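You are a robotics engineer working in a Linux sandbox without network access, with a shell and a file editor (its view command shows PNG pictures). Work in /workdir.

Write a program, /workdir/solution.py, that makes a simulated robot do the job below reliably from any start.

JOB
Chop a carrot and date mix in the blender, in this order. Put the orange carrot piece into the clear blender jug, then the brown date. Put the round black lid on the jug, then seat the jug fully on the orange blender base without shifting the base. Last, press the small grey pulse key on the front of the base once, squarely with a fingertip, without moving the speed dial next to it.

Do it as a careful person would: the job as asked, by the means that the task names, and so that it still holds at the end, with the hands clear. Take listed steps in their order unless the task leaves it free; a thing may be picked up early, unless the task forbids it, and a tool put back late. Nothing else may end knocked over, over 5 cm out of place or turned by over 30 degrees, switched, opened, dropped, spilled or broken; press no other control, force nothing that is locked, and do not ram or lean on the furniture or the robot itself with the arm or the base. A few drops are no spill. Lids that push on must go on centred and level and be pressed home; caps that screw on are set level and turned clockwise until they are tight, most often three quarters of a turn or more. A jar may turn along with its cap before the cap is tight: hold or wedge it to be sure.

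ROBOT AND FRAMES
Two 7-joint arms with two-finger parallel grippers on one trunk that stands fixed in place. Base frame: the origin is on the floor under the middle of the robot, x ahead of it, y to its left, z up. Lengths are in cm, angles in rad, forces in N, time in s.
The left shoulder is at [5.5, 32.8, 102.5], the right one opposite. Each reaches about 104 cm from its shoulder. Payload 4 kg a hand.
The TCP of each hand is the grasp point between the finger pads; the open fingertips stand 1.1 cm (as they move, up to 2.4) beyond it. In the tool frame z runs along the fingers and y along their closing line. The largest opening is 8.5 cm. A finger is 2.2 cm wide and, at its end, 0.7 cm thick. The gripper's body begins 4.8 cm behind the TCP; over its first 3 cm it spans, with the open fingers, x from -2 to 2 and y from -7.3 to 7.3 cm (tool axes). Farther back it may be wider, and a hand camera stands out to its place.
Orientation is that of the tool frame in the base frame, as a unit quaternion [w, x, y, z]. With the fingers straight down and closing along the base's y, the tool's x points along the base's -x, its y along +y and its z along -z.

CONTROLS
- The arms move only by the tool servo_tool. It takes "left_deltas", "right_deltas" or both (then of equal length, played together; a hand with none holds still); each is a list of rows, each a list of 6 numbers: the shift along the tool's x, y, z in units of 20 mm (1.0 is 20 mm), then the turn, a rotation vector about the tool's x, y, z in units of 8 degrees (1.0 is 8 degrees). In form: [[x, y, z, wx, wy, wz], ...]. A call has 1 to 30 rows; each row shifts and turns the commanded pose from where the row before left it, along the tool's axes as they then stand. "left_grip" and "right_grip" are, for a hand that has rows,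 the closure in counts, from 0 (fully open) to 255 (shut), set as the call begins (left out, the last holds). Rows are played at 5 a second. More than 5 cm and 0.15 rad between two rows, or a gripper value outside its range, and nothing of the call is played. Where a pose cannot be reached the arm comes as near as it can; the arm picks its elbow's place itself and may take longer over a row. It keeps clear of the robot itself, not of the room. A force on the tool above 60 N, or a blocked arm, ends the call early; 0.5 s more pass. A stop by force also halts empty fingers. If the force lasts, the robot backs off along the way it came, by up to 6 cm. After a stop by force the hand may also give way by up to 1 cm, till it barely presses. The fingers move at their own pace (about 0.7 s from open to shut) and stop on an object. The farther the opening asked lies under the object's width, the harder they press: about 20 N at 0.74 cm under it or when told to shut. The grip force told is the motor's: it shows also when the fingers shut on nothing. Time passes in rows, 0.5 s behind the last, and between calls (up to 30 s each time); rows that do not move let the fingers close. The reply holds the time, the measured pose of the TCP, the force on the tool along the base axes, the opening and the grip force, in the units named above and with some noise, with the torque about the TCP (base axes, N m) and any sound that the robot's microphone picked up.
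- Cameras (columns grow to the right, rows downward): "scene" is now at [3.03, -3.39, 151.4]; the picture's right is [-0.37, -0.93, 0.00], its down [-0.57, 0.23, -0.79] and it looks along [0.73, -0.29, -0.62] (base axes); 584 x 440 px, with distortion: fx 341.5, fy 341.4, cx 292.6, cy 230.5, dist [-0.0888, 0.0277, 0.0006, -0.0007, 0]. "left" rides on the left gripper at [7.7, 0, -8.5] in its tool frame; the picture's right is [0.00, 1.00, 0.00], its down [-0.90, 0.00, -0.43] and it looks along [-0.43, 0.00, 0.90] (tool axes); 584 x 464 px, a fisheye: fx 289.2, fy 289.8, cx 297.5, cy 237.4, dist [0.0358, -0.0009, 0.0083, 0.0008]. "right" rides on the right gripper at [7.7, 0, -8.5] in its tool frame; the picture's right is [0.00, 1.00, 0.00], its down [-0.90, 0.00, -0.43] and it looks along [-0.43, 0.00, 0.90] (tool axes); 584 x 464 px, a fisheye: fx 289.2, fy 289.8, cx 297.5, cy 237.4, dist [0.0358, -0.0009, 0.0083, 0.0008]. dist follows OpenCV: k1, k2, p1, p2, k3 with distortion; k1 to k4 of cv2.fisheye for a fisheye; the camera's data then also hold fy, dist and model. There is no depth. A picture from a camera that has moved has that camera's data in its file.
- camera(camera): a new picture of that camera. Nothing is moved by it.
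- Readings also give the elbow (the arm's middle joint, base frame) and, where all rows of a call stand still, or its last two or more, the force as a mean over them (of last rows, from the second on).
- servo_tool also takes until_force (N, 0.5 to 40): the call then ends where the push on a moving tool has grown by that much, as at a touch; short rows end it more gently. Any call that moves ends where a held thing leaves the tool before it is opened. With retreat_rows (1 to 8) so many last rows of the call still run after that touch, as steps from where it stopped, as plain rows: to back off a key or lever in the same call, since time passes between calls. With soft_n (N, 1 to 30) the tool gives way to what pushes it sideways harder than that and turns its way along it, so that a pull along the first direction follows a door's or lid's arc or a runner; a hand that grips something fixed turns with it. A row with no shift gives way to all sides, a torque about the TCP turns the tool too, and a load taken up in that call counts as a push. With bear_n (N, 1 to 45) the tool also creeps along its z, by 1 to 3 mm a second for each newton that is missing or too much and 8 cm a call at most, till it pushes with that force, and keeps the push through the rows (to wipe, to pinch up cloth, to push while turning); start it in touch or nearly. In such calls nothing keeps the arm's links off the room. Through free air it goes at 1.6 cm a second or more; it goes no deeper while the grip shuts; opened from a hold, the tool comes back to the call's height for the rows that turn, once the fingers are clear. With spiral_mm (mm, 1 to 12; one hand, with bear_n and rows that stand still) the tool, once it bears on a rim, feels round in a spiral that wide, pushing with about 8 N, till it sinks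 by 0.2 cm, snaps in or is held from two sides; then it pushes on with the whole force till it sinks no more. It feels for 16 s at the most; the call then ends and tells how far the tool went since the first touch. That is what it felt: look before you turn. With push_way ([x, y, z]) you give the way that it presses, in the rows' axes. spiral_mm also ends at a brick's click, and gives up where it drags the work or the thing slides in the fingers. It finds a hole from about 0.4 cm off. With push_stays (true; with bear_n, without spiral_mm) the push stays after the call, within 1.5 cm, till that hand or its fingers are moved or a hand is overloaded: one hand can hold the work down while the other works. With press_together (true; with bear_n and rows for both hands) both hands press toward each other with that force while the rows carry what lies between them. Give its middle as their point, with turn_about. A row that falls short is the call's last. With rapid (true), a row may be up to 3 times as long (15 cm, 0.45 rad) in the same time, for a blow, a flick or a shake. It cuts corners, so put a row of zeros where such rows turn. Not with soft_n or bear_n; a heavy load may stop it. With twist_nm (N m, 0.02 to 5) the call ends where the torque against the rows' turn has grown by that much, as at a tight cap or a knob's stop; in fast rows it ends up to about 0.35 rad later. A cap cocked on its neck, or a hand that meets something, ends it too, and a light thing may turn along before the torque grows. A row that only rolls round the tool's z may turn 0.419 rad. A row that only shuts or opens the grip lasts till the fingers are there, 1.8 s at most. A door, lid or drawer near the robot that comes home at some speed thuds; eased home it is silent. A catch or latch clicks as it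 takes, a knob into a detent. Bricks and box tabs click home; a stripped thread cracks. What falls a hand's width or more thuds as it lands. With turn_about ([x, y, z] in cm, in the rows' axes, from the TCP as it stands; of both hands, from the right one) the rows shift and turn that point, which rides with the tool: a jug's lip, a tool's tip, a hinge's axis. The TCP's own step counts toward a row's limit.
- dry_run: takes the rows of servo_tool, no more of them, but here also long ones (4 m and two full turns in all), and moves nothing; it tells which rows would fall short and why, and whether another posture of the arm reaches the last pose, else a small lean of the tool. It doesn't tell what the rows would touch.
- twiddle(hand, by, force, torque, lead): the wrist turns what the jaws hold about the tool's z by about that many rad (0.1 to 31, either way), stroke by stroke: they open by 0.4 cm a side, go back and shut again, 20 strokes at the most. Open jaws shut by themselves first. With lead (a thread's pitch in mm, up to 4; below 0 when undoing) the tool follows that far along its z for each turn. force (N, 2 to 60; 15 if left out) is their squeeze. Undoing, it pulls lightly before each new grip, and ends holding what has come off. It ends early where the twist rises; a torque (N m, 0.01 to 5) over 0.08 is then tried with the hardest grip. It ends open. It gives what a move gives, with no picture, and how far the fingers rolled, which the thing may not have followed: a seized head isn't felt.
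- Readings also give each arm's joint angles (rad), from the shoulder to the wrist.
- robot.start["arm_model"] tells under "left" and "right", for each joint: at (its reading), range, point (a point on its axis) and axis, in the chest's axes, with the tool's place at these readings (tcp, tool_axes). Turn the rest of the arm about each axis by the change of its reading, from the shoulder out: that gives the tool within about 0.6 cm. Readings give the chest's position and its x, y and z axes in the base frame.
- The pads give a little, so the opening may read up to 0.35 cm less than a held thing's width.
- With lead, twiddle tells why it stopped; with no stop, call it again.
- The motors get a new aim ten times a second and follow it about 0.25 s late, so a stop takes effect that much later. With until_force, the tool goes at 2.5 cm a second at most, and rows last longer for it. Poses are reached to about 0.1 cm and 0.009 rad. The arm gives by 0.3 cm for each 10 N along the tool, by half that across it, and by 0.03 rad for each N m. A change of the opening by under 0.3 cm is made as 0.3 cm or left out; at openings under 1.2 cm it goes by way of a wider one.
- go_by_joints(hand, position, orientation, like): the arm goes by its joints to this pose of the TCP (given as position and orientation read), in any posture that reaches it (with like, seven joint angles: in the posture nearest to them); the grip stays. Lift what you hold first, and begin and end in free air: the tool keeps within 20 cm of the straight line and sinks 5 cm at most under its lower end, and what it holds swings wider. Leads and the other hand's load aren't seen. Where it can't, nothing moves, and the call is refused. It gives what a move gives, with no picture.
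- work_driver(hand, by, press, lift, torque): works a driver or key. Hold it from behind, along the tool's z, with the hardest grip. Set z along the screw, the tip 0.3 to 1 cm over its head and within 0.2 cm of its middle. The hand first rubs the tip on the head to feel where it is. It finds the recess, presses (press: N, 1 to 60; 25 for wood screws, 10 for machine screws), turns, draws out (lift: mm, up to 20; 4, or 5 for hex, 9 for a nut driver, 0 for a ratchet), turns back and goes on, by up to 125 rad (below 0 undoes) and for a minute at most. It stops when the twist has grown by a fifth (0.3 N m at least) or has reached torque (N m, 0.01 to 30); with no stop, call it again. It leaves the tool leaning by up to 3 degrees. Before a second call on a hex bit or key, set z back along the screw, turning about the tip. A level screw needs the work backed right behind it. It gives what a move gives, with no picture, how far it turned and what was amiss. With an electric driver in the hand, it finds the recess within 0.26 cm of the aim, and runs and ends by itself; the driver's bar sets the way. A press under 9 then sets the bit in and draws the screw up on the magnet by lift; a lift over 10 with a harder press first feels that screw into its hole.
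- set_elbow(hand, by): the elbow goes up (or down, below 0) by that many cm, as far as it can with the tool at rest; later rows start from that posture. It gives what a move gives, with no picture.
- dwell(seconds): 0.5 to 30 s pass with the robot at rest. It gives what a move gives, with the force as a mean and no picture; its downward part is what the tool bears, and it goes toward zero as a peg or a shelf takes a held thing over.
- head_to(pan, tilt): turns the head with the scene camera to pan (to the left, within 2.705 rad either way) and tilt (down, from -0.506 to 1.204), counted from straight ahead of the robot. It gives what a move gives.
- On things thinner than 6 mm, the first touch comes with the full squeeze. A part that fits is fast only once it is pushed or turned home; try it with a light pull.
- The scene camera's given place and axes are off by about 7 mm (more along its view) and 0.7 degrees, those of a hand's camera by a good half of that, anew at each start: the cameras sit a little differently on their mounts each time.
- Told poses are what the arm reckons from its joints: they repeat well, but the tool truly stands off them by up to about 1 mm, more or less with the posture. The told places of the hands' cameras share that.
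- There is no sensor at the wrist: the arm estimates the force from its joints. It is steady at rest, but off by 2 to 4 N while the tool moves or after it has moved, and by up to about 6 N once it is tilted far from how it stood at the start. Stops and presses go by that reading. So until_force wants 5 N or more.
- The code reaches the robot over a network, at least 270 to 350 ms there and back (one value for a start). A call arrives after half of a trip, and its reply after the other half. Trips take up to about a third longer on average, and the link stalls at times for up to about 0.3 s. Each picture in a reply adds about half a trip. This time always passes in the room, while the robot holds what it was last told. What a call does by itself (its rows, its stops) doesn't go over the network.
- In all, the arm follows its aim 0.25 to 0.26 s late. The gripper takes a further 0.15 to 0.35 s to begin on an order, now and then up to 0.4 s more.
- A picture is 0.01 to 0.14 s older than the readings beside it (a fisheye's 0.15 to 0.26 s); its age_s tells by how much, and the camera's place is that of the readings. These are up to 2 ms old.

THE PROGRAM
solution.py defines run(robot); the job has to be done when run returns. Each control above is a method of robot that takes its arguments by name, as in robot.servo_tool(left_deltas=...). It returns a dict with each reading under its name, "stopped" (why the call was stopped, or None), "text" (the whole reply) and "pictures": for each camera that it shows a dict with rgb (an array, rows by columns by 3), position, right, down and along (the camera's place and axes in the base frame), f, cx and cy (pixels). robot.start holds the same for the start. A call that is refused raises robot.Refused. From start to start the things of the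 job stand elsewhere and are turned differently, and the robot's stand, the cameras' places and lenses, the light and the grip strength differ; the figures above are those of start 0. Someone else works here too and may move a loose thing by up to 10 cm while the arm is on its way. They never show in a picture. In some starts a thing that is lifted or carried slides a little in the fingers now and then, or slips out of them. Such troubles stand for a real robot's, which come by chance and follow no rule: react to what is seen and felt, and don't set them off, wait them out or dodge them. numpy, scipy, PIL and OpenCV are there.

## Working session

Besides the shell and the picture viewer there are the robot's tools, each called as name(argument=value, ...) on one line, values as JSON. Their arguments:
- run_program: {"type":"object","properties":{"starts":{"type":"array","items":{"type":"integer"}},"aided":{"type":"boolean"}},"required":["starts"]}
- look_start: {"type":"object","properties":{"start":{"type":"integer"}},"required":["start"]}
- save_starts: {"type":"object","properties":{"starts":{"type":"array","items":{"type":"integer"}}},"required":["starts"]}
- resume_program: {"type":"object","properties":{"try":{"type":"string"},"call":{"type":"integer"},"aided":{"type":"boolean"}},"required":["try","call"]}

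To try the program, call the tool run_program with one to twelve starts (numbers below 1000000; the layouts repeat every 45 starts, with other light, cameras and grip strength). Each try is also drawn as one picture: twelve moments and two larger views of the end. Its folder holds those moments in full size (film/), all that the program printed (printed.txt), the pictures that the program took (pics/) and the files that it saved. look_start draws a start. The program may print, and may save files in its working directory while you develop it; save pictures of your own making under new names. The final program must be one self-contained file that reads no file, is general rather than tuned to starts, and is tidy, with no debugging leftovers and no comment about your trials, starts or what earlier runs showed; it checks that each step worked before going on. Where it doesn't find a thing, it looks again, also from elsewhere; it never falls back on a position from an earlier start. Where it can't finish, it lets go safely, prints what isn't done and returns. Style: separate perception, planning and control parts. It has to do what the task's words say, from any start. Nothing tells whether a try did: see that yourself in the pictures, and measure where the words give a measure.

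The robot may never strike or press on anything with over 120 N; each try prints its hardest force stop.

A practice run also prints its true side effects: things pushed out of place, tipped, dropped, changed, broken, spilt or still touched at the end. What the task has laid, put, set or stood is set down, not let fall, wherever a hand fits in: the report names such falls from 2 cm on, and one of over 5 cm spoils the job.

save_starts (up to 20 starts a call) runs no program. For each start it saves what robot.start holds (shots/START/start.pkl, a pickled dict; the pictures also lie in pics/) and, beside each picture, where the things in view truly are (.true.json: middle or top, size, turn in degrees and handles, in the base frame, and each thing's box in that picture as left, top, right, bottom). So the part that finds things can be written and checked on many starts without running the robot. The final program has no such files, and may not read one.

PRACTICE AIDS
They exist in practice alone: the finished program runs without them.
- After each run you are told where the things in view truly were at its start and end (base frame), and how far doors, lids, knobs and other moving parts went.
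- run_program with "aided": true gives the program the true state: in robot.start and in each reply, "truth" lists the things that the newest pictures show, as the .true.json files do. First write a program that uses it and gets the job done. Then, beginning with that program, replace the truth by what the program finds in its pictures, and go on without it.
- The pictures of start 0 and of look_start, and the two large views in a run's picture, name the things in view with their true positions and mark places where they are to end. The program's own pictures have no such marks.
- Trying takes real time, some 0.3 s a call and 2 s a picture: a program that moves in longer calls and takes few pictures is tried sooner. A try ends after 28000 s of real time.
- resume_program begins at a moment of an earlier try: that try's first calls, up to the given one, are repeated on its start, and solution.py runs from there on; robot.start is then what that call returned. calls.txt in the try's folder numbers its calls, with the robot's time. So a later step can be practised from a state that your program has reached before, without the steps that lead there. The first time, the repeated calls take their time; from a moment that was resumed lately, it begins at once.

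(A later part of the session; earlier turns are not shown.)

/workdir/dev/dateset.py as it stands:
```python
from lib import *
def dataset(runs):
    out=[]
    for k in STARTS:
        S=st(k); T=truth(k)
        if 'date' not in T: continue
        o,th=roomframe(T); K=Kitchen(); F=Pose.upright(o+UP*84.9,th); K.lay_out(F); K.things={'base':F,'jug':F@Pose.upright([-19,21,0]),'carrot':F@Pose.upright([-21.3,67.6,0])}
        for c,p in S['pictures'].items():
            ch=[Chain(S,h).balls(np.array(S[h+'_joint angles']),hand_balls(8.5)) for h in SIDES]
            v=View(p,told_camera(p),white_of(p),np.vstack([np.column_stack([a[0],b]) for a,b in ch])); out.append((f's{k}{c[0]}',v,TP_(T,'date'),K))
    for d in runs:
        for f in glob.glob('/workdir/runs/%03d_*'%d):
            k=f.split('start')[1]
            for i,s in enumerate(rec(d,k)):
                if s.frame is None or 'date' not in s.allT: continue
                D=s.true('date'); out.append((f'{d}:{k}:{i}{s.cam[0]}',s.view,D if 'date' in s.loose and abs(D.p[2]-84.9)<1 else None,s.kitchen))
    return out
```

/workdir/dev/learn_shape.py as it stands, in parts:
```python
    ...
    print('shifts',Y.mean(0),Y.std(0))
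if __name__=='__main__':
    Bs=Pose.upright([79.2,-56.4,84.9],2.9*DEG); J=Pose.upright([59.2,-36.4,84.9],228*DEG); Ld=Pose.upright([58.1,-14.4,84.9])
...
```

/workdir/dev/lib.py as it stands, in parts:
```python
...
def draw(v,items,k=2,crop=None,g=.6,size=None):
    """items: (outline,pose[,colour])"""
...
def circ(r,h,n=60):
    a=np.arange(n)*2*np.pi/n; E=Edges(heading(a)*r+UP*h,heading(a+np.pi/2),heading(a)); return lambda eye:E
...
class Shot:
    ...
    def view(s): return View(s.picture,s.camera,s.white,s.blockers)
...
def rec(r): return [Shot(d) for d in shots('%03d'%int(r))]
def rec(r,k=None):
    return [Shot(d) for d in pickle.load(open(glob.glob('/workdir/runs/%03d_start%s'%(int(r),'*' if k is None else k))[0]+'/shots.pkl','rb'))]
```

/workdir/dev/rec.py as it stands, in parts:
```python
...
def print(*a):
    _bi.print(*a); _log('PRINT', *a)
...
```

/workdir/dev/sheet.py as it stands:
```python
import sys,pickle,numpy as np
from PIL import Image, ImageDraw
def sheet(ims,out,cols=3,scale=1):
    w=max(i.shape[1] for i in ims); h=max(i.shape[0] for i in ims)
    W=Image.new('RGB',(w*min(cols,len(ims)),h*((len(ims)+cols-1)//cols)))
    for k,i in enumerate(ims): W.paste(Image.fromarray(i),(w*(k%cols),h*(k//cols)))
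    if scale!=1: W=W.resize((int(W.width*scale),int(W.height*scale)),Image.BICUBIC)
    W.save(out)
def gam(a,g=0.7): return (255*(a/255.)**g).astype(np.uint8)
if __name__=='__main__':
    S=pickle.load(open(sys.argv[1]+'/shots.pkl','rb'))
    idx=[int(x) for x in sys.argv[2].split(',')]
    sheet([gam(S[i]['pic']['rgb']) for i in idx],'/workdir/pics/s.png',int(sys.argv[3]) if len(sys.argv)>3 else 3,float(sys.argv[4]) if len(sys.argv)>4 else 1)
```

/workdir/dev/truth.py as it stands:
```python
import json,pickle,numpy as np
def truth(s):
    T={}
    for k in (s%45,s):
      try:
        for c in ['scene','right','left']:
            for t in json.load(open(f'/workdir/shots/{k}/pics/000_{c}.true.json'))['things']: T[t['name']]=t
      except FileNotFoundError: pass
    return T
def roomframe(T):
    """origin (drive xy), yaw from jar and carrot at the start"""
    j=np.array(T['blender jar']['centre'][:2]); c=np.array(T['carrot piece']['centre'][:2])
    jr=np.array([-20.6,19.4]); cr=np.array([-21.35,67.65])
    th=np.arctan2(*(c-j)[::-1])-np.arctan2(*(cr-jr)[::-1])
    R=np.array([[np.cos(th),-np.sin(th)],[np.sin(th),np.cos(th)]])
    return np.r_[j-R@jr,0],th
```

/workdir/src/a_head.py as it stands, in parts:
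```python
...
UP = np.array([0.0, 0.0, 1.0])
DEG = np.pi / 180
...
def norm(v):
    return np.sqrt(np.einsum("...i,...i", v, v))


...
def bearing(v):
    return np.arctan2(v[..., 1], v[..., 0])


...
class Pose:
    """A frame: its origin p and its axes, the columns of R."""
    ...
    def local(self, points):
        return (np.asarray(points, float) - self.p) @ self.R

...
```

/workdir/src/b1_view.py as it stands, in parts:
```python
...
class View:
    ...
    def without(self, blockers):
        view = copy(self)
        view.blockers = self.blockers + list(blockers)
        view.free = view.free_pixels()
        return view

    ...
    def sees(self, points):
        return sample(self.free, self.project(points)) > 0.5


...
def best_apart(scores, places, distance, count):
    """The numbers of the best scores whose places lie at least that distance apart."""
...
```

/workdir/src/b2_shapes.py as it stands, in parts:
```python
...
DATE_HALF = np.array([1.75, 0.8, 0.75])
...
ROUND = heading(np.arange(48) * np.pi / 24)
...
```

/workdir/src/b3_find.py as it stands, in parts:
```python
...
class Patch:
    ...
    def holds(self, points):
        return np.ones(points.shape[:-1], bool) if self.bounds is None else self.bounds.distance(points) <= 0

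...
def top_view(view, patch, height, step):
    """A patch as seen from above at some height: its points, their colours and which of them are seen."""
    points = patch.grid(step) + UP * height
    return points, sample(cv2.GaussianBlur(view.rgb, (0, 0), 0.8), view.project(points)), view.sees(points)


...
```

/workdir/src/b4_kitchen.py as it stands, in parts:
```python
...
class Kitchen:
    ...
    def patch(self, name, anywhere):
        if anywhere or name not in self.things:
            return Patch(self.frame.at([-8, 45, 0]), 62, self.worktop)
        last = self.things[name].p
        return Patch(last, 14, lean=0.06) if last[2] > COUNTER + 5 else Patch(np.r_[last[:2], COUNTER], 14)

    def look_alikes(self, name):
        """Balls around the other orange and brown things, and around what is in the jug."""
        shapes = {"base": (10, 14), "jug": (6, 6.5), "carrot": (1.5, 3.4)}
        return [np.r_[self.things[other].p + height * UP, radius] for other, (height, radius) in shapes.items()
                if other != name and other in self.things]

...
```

View /tmp/a.png

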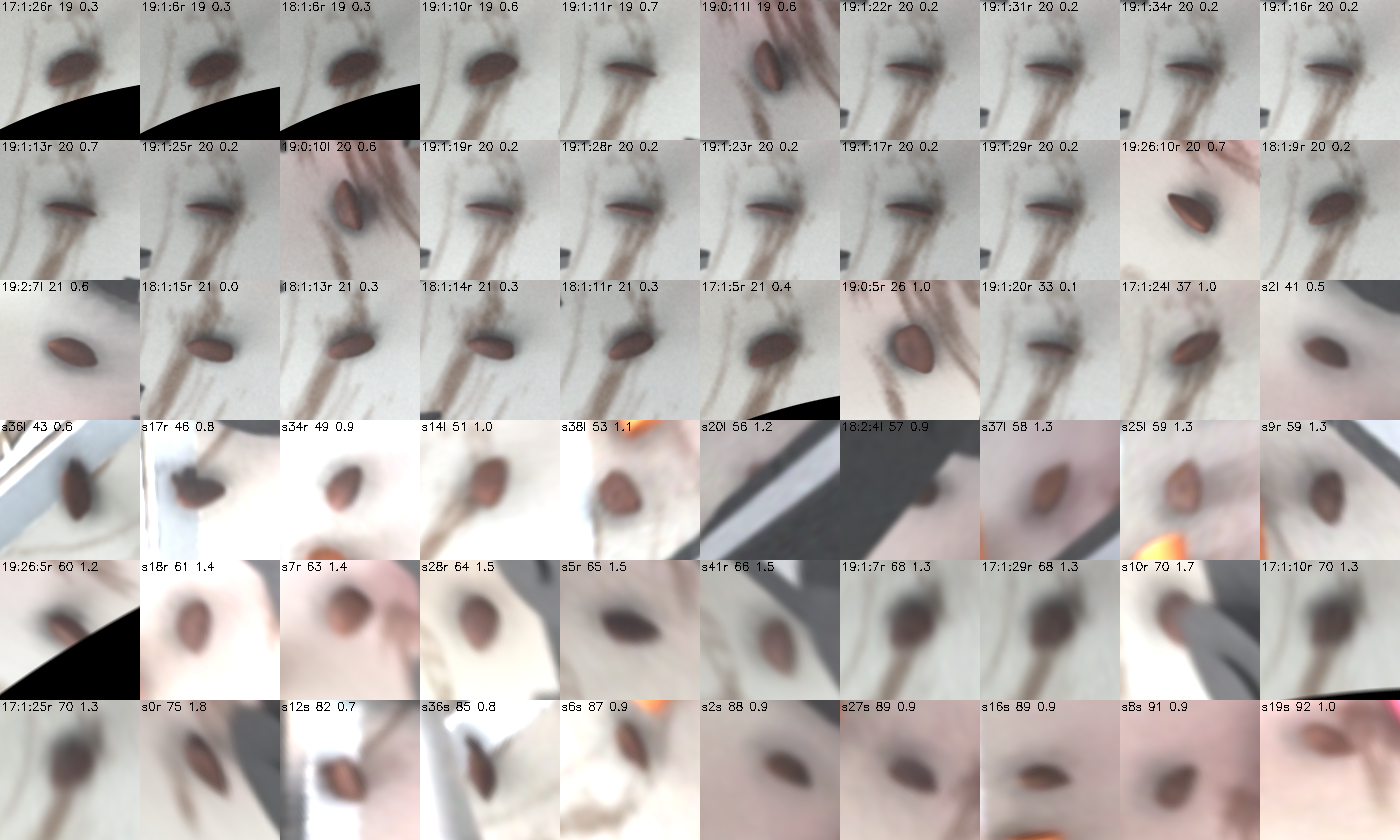

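```bash
cd /workdir/dev; cat > t9.py <<'E'
from dateset import *
def cands(view, patch, step=0.2):
    points, colours, seen = top_view(view, patch, DATE_HALF[2], step)
    red, green, blue = cv2.split(cv2.GaussianBlur(colours, (0, 0), 0.2 / step) + 1)
    shade = green + blue
    shifts = np.round(ROUND[::3, :2] * 2.8 / step).astype(int)
    ring = np.sort([np.roll(shade, shift, (0, 1)) for shift in shifts], 0)
    redness=2*red/shade
    brown=np.clip((redness - 1.08) / 0.12, 0, 1)
    darkness = (1 - shade / ring[2:6].mean(0)) * brown * seen * patch.holds(points)
    out=[]
    P=points.reshape(-1,3)
    for i in best_apart(np.where(darkness > 0.25, darkness, 0).ravel(), P, 3.0, 4):
        level=.6*shade.flat[i]+.4*ring[8].flat[i]
        labels,_=ndimage.label((shade<level)&(redness>1+.45*(redness.flat[i]-1)))
        inside=labels==labels.flat[i]; pts=points[inside]
        if len(pts)<8: continue
        middle=pts.mean(0); slant=(middle-view.eye)[:2]/(view.eye-middle)[2]
        ev,ax=np.linalg.eigh(np.cov(pts[:,:2].T)-np.outer(slant,slant)*.15)
        out.append(dict(dark=darkness.flat[i],red=np.median(redness[inside]),size=2*np.sqrt(np.maximum(ev,0)),p=middle,yaw=bearing(ax[:,1]),area=len(pts)*step**2,seen=seen[inside].mean()))
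    return out
if __name__=='__main__':
  R=[]
  for n,v,D,K in dataset([17,18,19]):
    v=v.without(K.look_alikes('date')); C=cands(v,K.patch('date',True)); vis=D is not None and v.sees(D.p+.7*UP)
    hit=False
    for c in C:
        c['n']=n; c['range']=norm(c['p']-v.eye); c['true']=D is not None and norm((c['p']-D.p)[:2])<1.5+c['range']/30; c['loc']=K.frame.local(c['p'])[:2]
        if c['true']: hit=True; c['err']=D.local(c['p'])[:2]; c['dy']=((c['yaw']-D.yaw)/DEG+90)%180-90
        R.append(c)
    if vis and not hit: print('miss',n,int(norm(D.p-v.eye)),end='; ')
  pickle.dump(R,open('/tmp/R.pkl','wb'))
E
python t9.py; cat > t8.py <<'E'
from lib import *
R=pickle.load(open('/tmp/R.pkl','rb'))
f=lambda c:'%s r%d dark %.2f red %.2f size %s area %.1f loc %s'%(c['n'],c['range'],c['dark'],c['red'],c['size'],c['area'],c['loc'].round())
T=[c for c in R if c['true']]; F=[c for c in R if not c['true']]
print(); print(len(T),len(F))
for k in ('dark','red','area'): print(k,np.percentile([c[k] for c in T],[0,3,10,50,90,100]),np.percentile([c[k] for c in F],[0,10,50,90,97,100]))
print(np.percentile([c['size'] for c in T],[0,3,10,50,90,97,100],axis=0).T)
for c in T:
    if c['range']<25: print(f(c),c['err'],round(c['dy']))
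for c in sorted([c for c in F if 1.2<c['size'][1]<2.5 and c['size'][0]<1.6],key=lambda c:-c['dark'])[:22]: print('F',f(c))
E
python t8.py
```

```text
miss s19l 61; miss s20l 56; miss 18:2:4l 57; miss 19:2:4l 56; miss 19:2:5l 49; miss 19:26:8r 60; 
195 661
dark [0.26 0.35 0.39 0.52 0.58 0.66] [0.25 0.26 0.29 0.36 0.42 0.51]
red [1.11 1.12 1.15 1.21 1.29 1.37] [1.1  1.14 1.33 1.71 1.84 2.11]
area [ 2.2   2.79  3.64  6.    7.46 19.68] [  0.4    2.12  16.12 150.52 268.41 511.64]
[[0.5  0.58 0.67 0.92 1.17 1.42 1.95]
 [1.02 1.34 1.44 1.69 1.86 1.97 4.93]]
17:1:5r r21 dark 0.59 red 1.20 size [1.09 1.86] area 6.6 loc [-18.  81.] [-0.22 -0.24] -1
17:1:26r r18 dark 0.55 red 1.19 size [1.02 1.81] area 5.9 loc [-18.  81.] [-0.24 -0.15] 1
18:2:6l r20 dark 0.55 red 1.21 size [0.81 1.77] area 4.8 loc [-14.  55.] [-0.25 -0.09] -2
18:1:5r r21 dark 0.58 red 1.20 size [1.09 1.88] area 6.8 loc [-17.  79.] [-0.22 -0.24] -1
18:1:6r r18 dark 0.58 red 1.19 size [1.05 1.84] area 6.1 loc [-17.  79.] [-0.29 -0.17] 1
18:1:9r r20 dark 0.57 red 1.19 size [1.04 1.8 ] area 5.8 loc [-16.  78.] [-0.33 -0.13] 3
18:1:10r r20 dark 0.59 red 1.20 size [0.78 1.6 ] area 4.0 loc [-15.  80.] [-0.18  0.23] -4
18:1:11r r19 dark 0.59 red 1.20 size [0.84 1.67] area 4.4 loc [-15.  80.] [-0.23  0.21] -5
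18:1:12r r20 dark 0.60 red 1.20 size [0.8  1.69] area 4.2 loc [-15.  80.] [-0.1   0.24] -1
18:1:13r r19 dark 0.56 red 1.18 size [0.79 1.74] area 4.3 loc [-15.  80.] [-0.15  0.24] 1
18:1:14r r20 dark 0.53 red 1.19 size [0.65 1.86] area 3.9 loc [-15.  81.] [-0.02  0.21] 5
18:1:15r r19 dark 0.54 red 1.21 size [0.77 1.81] area 4.3 loc [-15.  81.] [0.07 0.03] 3
19:2:7l r20 dark 0.55 red 1.21 size [0.82 1.73] area 4.7 loc [-14.  55.] [-0.23 -0.1 ] -1
19:1:5r r21 dark 0.58 red 1.20 size [1.09 1.82] area 6.6 loc [-16.  79.] [-0.23 -0.23] -2
19:1:6r r18 dark 0.58 red 1.20 size [1.04 1.82] area 6.0 loc [-16.  79.] [-0.25 -0.2 ] -1
19:1:10r r19 dark 0.59 red 1.19 size [0.98 1.79] area 5.8 loc [-16.  79.] [-0.16 -0.1 ] -6
19:1:11r r19 dark 0.54 red 1.15 size [0.5  1.57] area 2.5 loc [-15.  79.] [-0.2  -0.13] 1
19:1:13r r19 dark 0.55 red 1.16 size [0.55 1.61] area 2.7 loc [-15.  78.] [-0.22 -0.09] 0
19:1:16r r19 dark 0.44 red 1.11 size [0.64 1.83] area 3.1 loc [-15.  79.] [-0.56 -0.16] 5
19:1:17r r19 dark 0.54 red 1.13 size [0.59 1.77] area 2.8 loc [-15.  79.] [-0.45 -0.14] 5
19:1:19r r19 dark 0.52 red 1.14 size [0.6  1.79] area 2.6 loc [-15.  79.] [-0.49 -0.09] 4
19:1:22r r19 dark 0.53 red 1.14 size [0.57 1.77] area 2.5 loc [-15.  79.] [-0.45 -0.1 ] 5
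19:1:23r r19 dark 0.50 red 1.13 size [0.63 1.81] area 2.9 loc [-15.  79.] [-0.51 -0.16] 7
19:1:25r r19 dark 0.52 red 1.13 size [0.67 1.84] area 3.1 loc [-15.  79.] [-0.62 -0.13] 5
19:1:28r r19 dark 0.55 red 1.14 size [0.6  1.78] area 2.8 loc [-15.  79.] [-0.46 -0.12] 5
19:1:29r r19 dark 0.52 red 1.14 size [0.62 1.8 ] area 2.8 loc [-15.  79.] [-0.49 -0.12] 4
19:1:31r r19 dark 0.46 red 1.12 size [0.63 1.85] area 3.0 loc [-15.  79.] [-0.57 -0.14] 4
19:1:34r r19 dark 0.49 red 1.13 size [0.61 1.86] area 3.0 loc [-15.  79.] [-0.56 -0.12] 4
19:0:10l r19 dark 0.39 red 1.19 size [1.57 1.73] area 7.4 loc [-2. 72.] [-0.39 -0.51] 56
19:0:11l r19 dark 0.42 red 1.20 size [1.42 1.77] area 6.4 loc [-2. 72.] [-0.37 -0.39] 37
19:26:3r r22 dark 0.58 red 1.25 size [0.82 1.72] area 5.0 loc [-13.  68.] [-0.2 -0. ] -3
19:26:10r r19 dark 0.62 red 1.25 size [0.91 1.83] area 5.3 loc [-12.  68.] [-0.26  0.03] -6
F 19:26:7r r43 dark 0.41 red 1.14 size [0.81 1.61] area 3.9 loc [-22.   5.]
F 19:26:8r r43 dark 0.40 red 1.14 size [0.84 1.62] area 4.1 loc [-22.   5.]
F s23l r54 dark 0.38 red 1.33 size [0.16 2.02] area 4.7 loc [-25.  69.]
F 19:0:25r r73 dark 0.38 red 1.18 size [0.59 1.27] area 3.0 loc [-29.  75.]
F 19:0:27r r70 dark 0.38 red 1.19 size [0.55 1.32] area 2.9 loc [-29.  74.]
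F 19:0:21r r73 dark 0.37 red 1.19 size [0.61 1.3 ] area 3.0 loc [-29.  76.]
F s7r r53 dark 0.37 red 1.18 size [0.94 2.42] area 9.4 loc [-14.  10.]
F s8r r55 dark 0.36 red 1.14 size [0.32 2.04] area 5.8 loc [-12.  11.]
F 17:1:25r r58 dark 0.36 red 1.22 size [1.5  2.33] area 9.3 loc [-9. 65.]
F 19:26:18r r70 dark 0.36 red 1.18 size [0.6  1.25] area 3.3 loc [-29.  75.]
F 17:1:14r r58 dark 0.36 red 1.23 size [1.54 2.29] area 9.6 loc [-9. 65.]
F 17:1:17r r57 dark 0.36 red 1.23 size [1.55 1.94] area 8.9 loc [-9. 65.]
F 19:26:16r r72 dark 0.35 red 1.17 size [0.66 1.29] area 3.5 loc [-28.  77.]
F 17:1:8r r57 dark 0.35 red 1.23 size [1.55 2.36] area 9.5 loc [-9. 65.]
F 17:1:10r r58 dark 0.35 red 1.23 size [1.55 2.32] area 9.8 loc [-9. 65.]
F 17:1:19r r58 dark 0.35 red 1.22 size [1.54 2.1 ] area 9.6 loc [-9. 65.]
F 17:1:27r r56 dark 0.35 red 1.24 size [1.6  2.13] area 9.3 loc [-9. 65.]
F 19:1:9r r56 dark 0.35 red 1.24 size [1.58 2.47] area 10.3 loc [-7. 62.]
F s29r r56 dark 0.35 red 1.14 size [0.   2.25] area 6.0 loc [-13.  10.]
F 17:1:21r r58 dark 0.35 red 1.22 size [1.54 2.23] area 9.7 loc [-9. 65.]
F 19:2:11l r60 dark 0.34 red 1.19 size [1.5  1.56] area 7.7 loc [-7. 62.]
F 19:2:10l r60 dark 0.34 red 1.18 size [1.51 1.57] area 7.8 loc [-7. 62.]
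```

```bash
cd /workdir/dev; cat > t9.py <<'E'
from dateset import *
def cands(view, patch, A,B,step=0.2):
    points, colours, seen = top_view(view, patch, DATE_HALF[2], step)
    red, green, blue = cv2.split(cv2.GaussianBlur(colours, (0, 0), 0.2 / step) + 1)
    shade = green + blue
    shifts = np.round(ROUND[::3, :2] * 2.8 / step).astype(int)
    redness=2*red/shade
    tone=A*np.log(redness)-np.log(shade)
    ring = np.sort([np.roll(shade, shift, (0, 1)) for shift in shifts], 0)
    brown=np.clip((redness - 1.06) / 0.1, 0, 1)
    darkness = (1 - shade / ring[2:6].mean(0)) * brown * seen * patch.holds(points)
    out=[]
    P=points.reshape(-1,3)
    for i in best_apart(np.where(darkness > 0.25, darkness, 0).ravel(), P, 3.0, 5):
        d=norm(points-P[i]); rg=(d>2.5)&(d<3.5)
        level=B*tone[d<1].max()+(1-B)*np.median(tone[rg])
        labels,_=ndimage.label((tone>level)&(redness>1.06))
        if not labels.flat[i]: continue
        inside=labels==labels.flat[i]; pts=points[inside]
        if len(pts)<8: continue
        middle=pts.mean(0); slant=(middle-view.eye)[:2]/(view.eye-middle)[2]
        ev,ax=np.linalg.eigh(np.cov(pts[:,:2].T)-np.outer(slant,slant)*.15)
        out.append(dict(dark=darkness.flat[i],tone=np.median(tone[inside])-np.median(tone[rg]),d2=1-np.median(shade[inside])/np.median(shade[rg]),red=np.median(redness[inside]),size=2*np.sqrt(np.maximum(ev,0)),p=middle,yaw=bearing(ax[:,1]),area=len(pts)*step**2,seen=seen[inside].mean()))
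    return out
if __name__=='__main__':
  R=[]; A,B=map(float,sys.argv[1:3])
  for n,v,D,K in dataset([17,18,19]):
    v=v.without(K.look_alikes('date')); C=cands(v,K.patch('date',True),A,B); vis=D is not None and v.sees(D.p+.7*UP)
    hit=False
    for c in C:
        c['n']=n; c['range']=norm(c['p']-v.eye); c['true']=D is not None and norm((c['p']-D.p)[:2])<1.5+c['range']/30; c['loc']=K.frame.local(c['p'])[:2]
        if c['true']: hit=True; c['err']=D.local(c['p'])[:2]; c['dy']=((c['yaw']-D.yaw)/DEG+90)%180-90
        R.append(c)
    if vis and not hit: print('miss',n,int(norm(D.p-v.eye)),end='; ')
  f=lambda c:'%s r%d dark %.2f %.2f tone %.2f red %.2f size %s loc %s'%(c['n'],c['range'],c['dark'],c['d2'],c['tone'],c['red'],c['size'],c['loc'].round())
  T=[c for c in R if c['true']]; F=[c for c in R if not c['true'] and 1.1<c['size'][1]<2.2 and c['size'][0]<1.5]
  print(); print(len(T),len(F))
  for k in ('dark','d2','tone','red','area'): print(k,np.percentile([c[k] for c in T],[0,3,10,50,90,100]),np.percentile([c[k] for c in F],[0,10,50,90,97,100]))
  print(np.percentile([c['size'] for c in T],[0,3,10,50,90,97,100],axis=0).T, np.percentile([abs(c['dy']) for c in T],[50,90,97]))
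  for c in T:
    if c['range']<25 and (abs(c['dy'])>8 or c['tone']<.8): print(f(c),c['err'],round(c['dy']))
  for c in sorted(F,key=lambda c:-c['tone'])[:6]: print('F',f(c))
E
export OMP_NUM_THREADS=1; (python t9.py 2 .6 > o0.txt & python t9.py 3.5 .55 > o1.txt; wait); cat o0.txt o1.txt
```

```text
miss s19l 61; miss s20l 56; miss 18:2:4l 57; miss 19:2:4l 56; miss 19:2:5l 49; 
207 174
dark [0.26 0.31 0.36 0.54 0.58 0.66] [0.25 0.27 0.33 0.36 0.39 0.44]
d2 [0.3  0.37 0.4  0.52 0.58 0.66] [0.19 0.25 0.29 0.4  0.46 0.53]
tone [0.48 0.69 0.77 1.02 1.21 1.67] [0.34 0.39 0.48 0.59 0.89 1.06]
red [1.12 1.12 1.13 1.22 1.3  1.4 ] [1.09 1.11 1.13 1.25 1.72 1.85]
area [ 2.44  2.73  2.98  5.2   7.12 26.4 ] [ 1.24  1.89  3.84  6.51  8.6  10.8 ]
[[0.1  0.58 0.61 0.84 1.08 1.42 1.57]
 [1.02 1.2  1.39 1.61 1.85 5.66 9.4 ]] [ 4.67 16.12 45.87]
18:1:11r r19 dark 0.59 0.57 tone 1.21 red 1.19 size [0.86 1.7 ] loc [-15.  79.] [-0.33  0.28] -8
19:0:10l r19 dark 0.40 0.44 tone 0.75 red 1.21 size [1.41 1.55] loc [-2. 72.] [-0.32 -0.41] -2
19:26:10r r19 dark 0.62 0.60 tone 1.26 red 1.25 size [0.97 1.69] loc [-11.  68.] [-0.29  0.09] -10
F 19:26:7r r43 dark 0.44 0.53 tone 1.06 red 1.14 size [0.81 1.6 ] loc [-22.   5.]
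F 19:26:5r r42 dark 0.43 0.52 tone 1.04 red 1.12 size [0.79 1.51] loc [-23.   5.]
F 19:26:8r r43 dark 0.43 0.52 tone 1.03 red 1.14 size [0.8  1.67] loc [-22.   5.]
F s20r r52 dark 0.34 0.50 tone 0.94 red 1.12 size [0.82 2.14] loc [-14.  12.]
F 19:2:6l r91 dark 0.25 0.34 tone 0.91 red 1.34 size [1.43 1.79] loc [ 7. 95.]
F 18:2:11l r87 dark 0.36 0.40 tone 0.89 red 1.31 size [1.48 1.96] loc [ 6. 91.]bash:  3828 Killed                     python t9.py 3.5 .55 > o1.txt
```

```bash
cd /workdir/dev; sed -i 's/    out=\[\]//; s/out.append((\(.*\)))$/yield (\1)/; s/    return out//' dateset.py; cat > t8.py <<'E'
from lib import *
S=rec(19,26); ims=[]
for i in (5,7):
    s=S[i]; ims.append(draw(s.view,[(circ(3,0,16),s.frame@Pose(np.array([-22.,5,0])))],crop=100,size=420))
s=rec(19,2)[6]; ims.append(draw(s.view,[(circ(3,0,16),s.frame@Pose(np.array([7.,95,0])))],crop=100,size=420))
sheet(ims,'/tmp/a.png',3)
E
python t8.py; free -m | head -2; OMP_NUM_THREADS=1 python t9.py 3 .6
```

```text
               total        used        free      shared  buff/cache   available
Mem:            3987         382        3498          13         323        3604
miss s19l 61; miss s20l 56; miss 18:2:4l 57; miss 19:2:4l 56; miss 19:2:5l 49; 
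207 164
dark [0.26 0.31 0.36 0.54 0.58 0.66] [0.25 0.28 0.33 0.37 0.42 0.51]
d2 [0.3  0.36 0.41 0.52 0.58 0.67] [0.1  0.25 0.29 0.4  0.47 0.53]
tone [0.55 0.79 0.9  1.17 1.41 2.  ] [0.33 0.42 0.56 0.73 1.13 1.64]
red [1.12 1.13 1.14 1.22 1.31 1.4 ] [1.09 1.11 1.13 1.24 1.78 1.85]
area [ 2.32  2.68  2.88  4.96  7.   25.6 ] [ 0.92  1.68  3.66  5.    9.11 11.36]
[[0.06 0.56 0.59 0.81 1.   1.4  1.56]
 [0.95 1.19 1.36 1.6  1.83 5.7  9.36]] [ 4.34 16.36 45.99]
18:1:10r r20 dark 0.60 0.57 tone 1.37 red 1.19 size [0.83 1.67] loc [-15.  79.] [-0.28  0.32] -9
19:26:10r r19 dark 0.62 0.60 tone 1.47 red 1.25 size [0.92 1.7 ] loc [-12.  68.] [-0.26  0.04] -8
F s14l r51 dark 0.47 0.31 tone 1.64 red 1.55 size [0.84 2.09] loc [-22.  65.]
F 19:26:7r r43 dark 0.44 0.53 tone 1.21 red 1.14 size [0.79 1.61] loc [-22.   5.]
F 19:26:5r r42 dark 0.43 0.53 tone 1.19 red 1.12 size [0.78 1.51] loc [-23.   5.]
F 19:26:8r r43 dark 0.43 0.52 tone 1.18 red 1.14 size [0.8  1.61] loc [-22.   5.]
F 19:2:6l r91 dark 0.25 0.34 tone 1.16 red 1.34 size [1.41 1.75] loc [ 7. 95.]
F 18:1:7r r92 dark 0.29 0.42 tone 1.12 red 1.25 size [1.42 1.94] loc [ 7. 97.]
```

View /tmp/a.png

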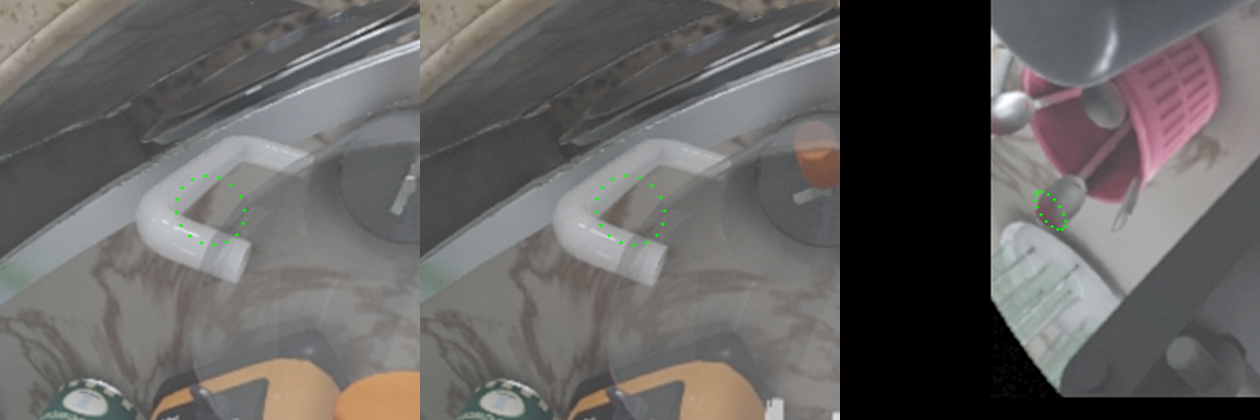

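```bash
cd /workdir && ls && wc -l src/*.py
```

```text
dev
pics
runs
shots
solution.py
src
start0
tab.py
tab2.py
  289 src/a_head.py
  215 src/b1_view.py
  135 src/b2_shapes.py
  205 src/b3_find.py
  148 src/b4_kitchen.py
  187 src/c1_plan.py
  194 src/c2_errands.py
  181 src/d_control.py
  398 src/e_job.py
 1952 total
# notes (dev only)
Room frame: origin drive xy, x toward wall, y left. th = room yaw in base frame = jar yaw-135 = drive yaw+90.
robot at (-76..-85, 54..67); th ~0+-7 (most), ~+45 (layouts 2,6,15,27,32,35,36), ~-41 (26,42)
counter z 84.9. carrot (-21.3,67.6) 3x3x5.5 along y; date varies (-26..-2, 55..79) 3.8x1.9x1.8; lid (-19,43)(up to y 53) d16 h5.2 knob z89.1
jar axis (-19,21) mouth d14 z109.9, handle dir -135deg r10.6 z100.7; drive z101.5 d11.6, base 19.6x19.8 top 102.9
key (-10.5,-4,96.4) face -10.9, travel .4; dial (-11.1,2.2,95.7) face -11.9
juicer (0.9,33.3) 23x27.4 top 120.9; basket (0,58) d14 top 98 spoons 103; bottles (-50.5,-17) d18.4 top128, (-71.5,-6) d25.6 top134
shots/0..44,47,71,90,116 saved (start.pkl + truth)
```

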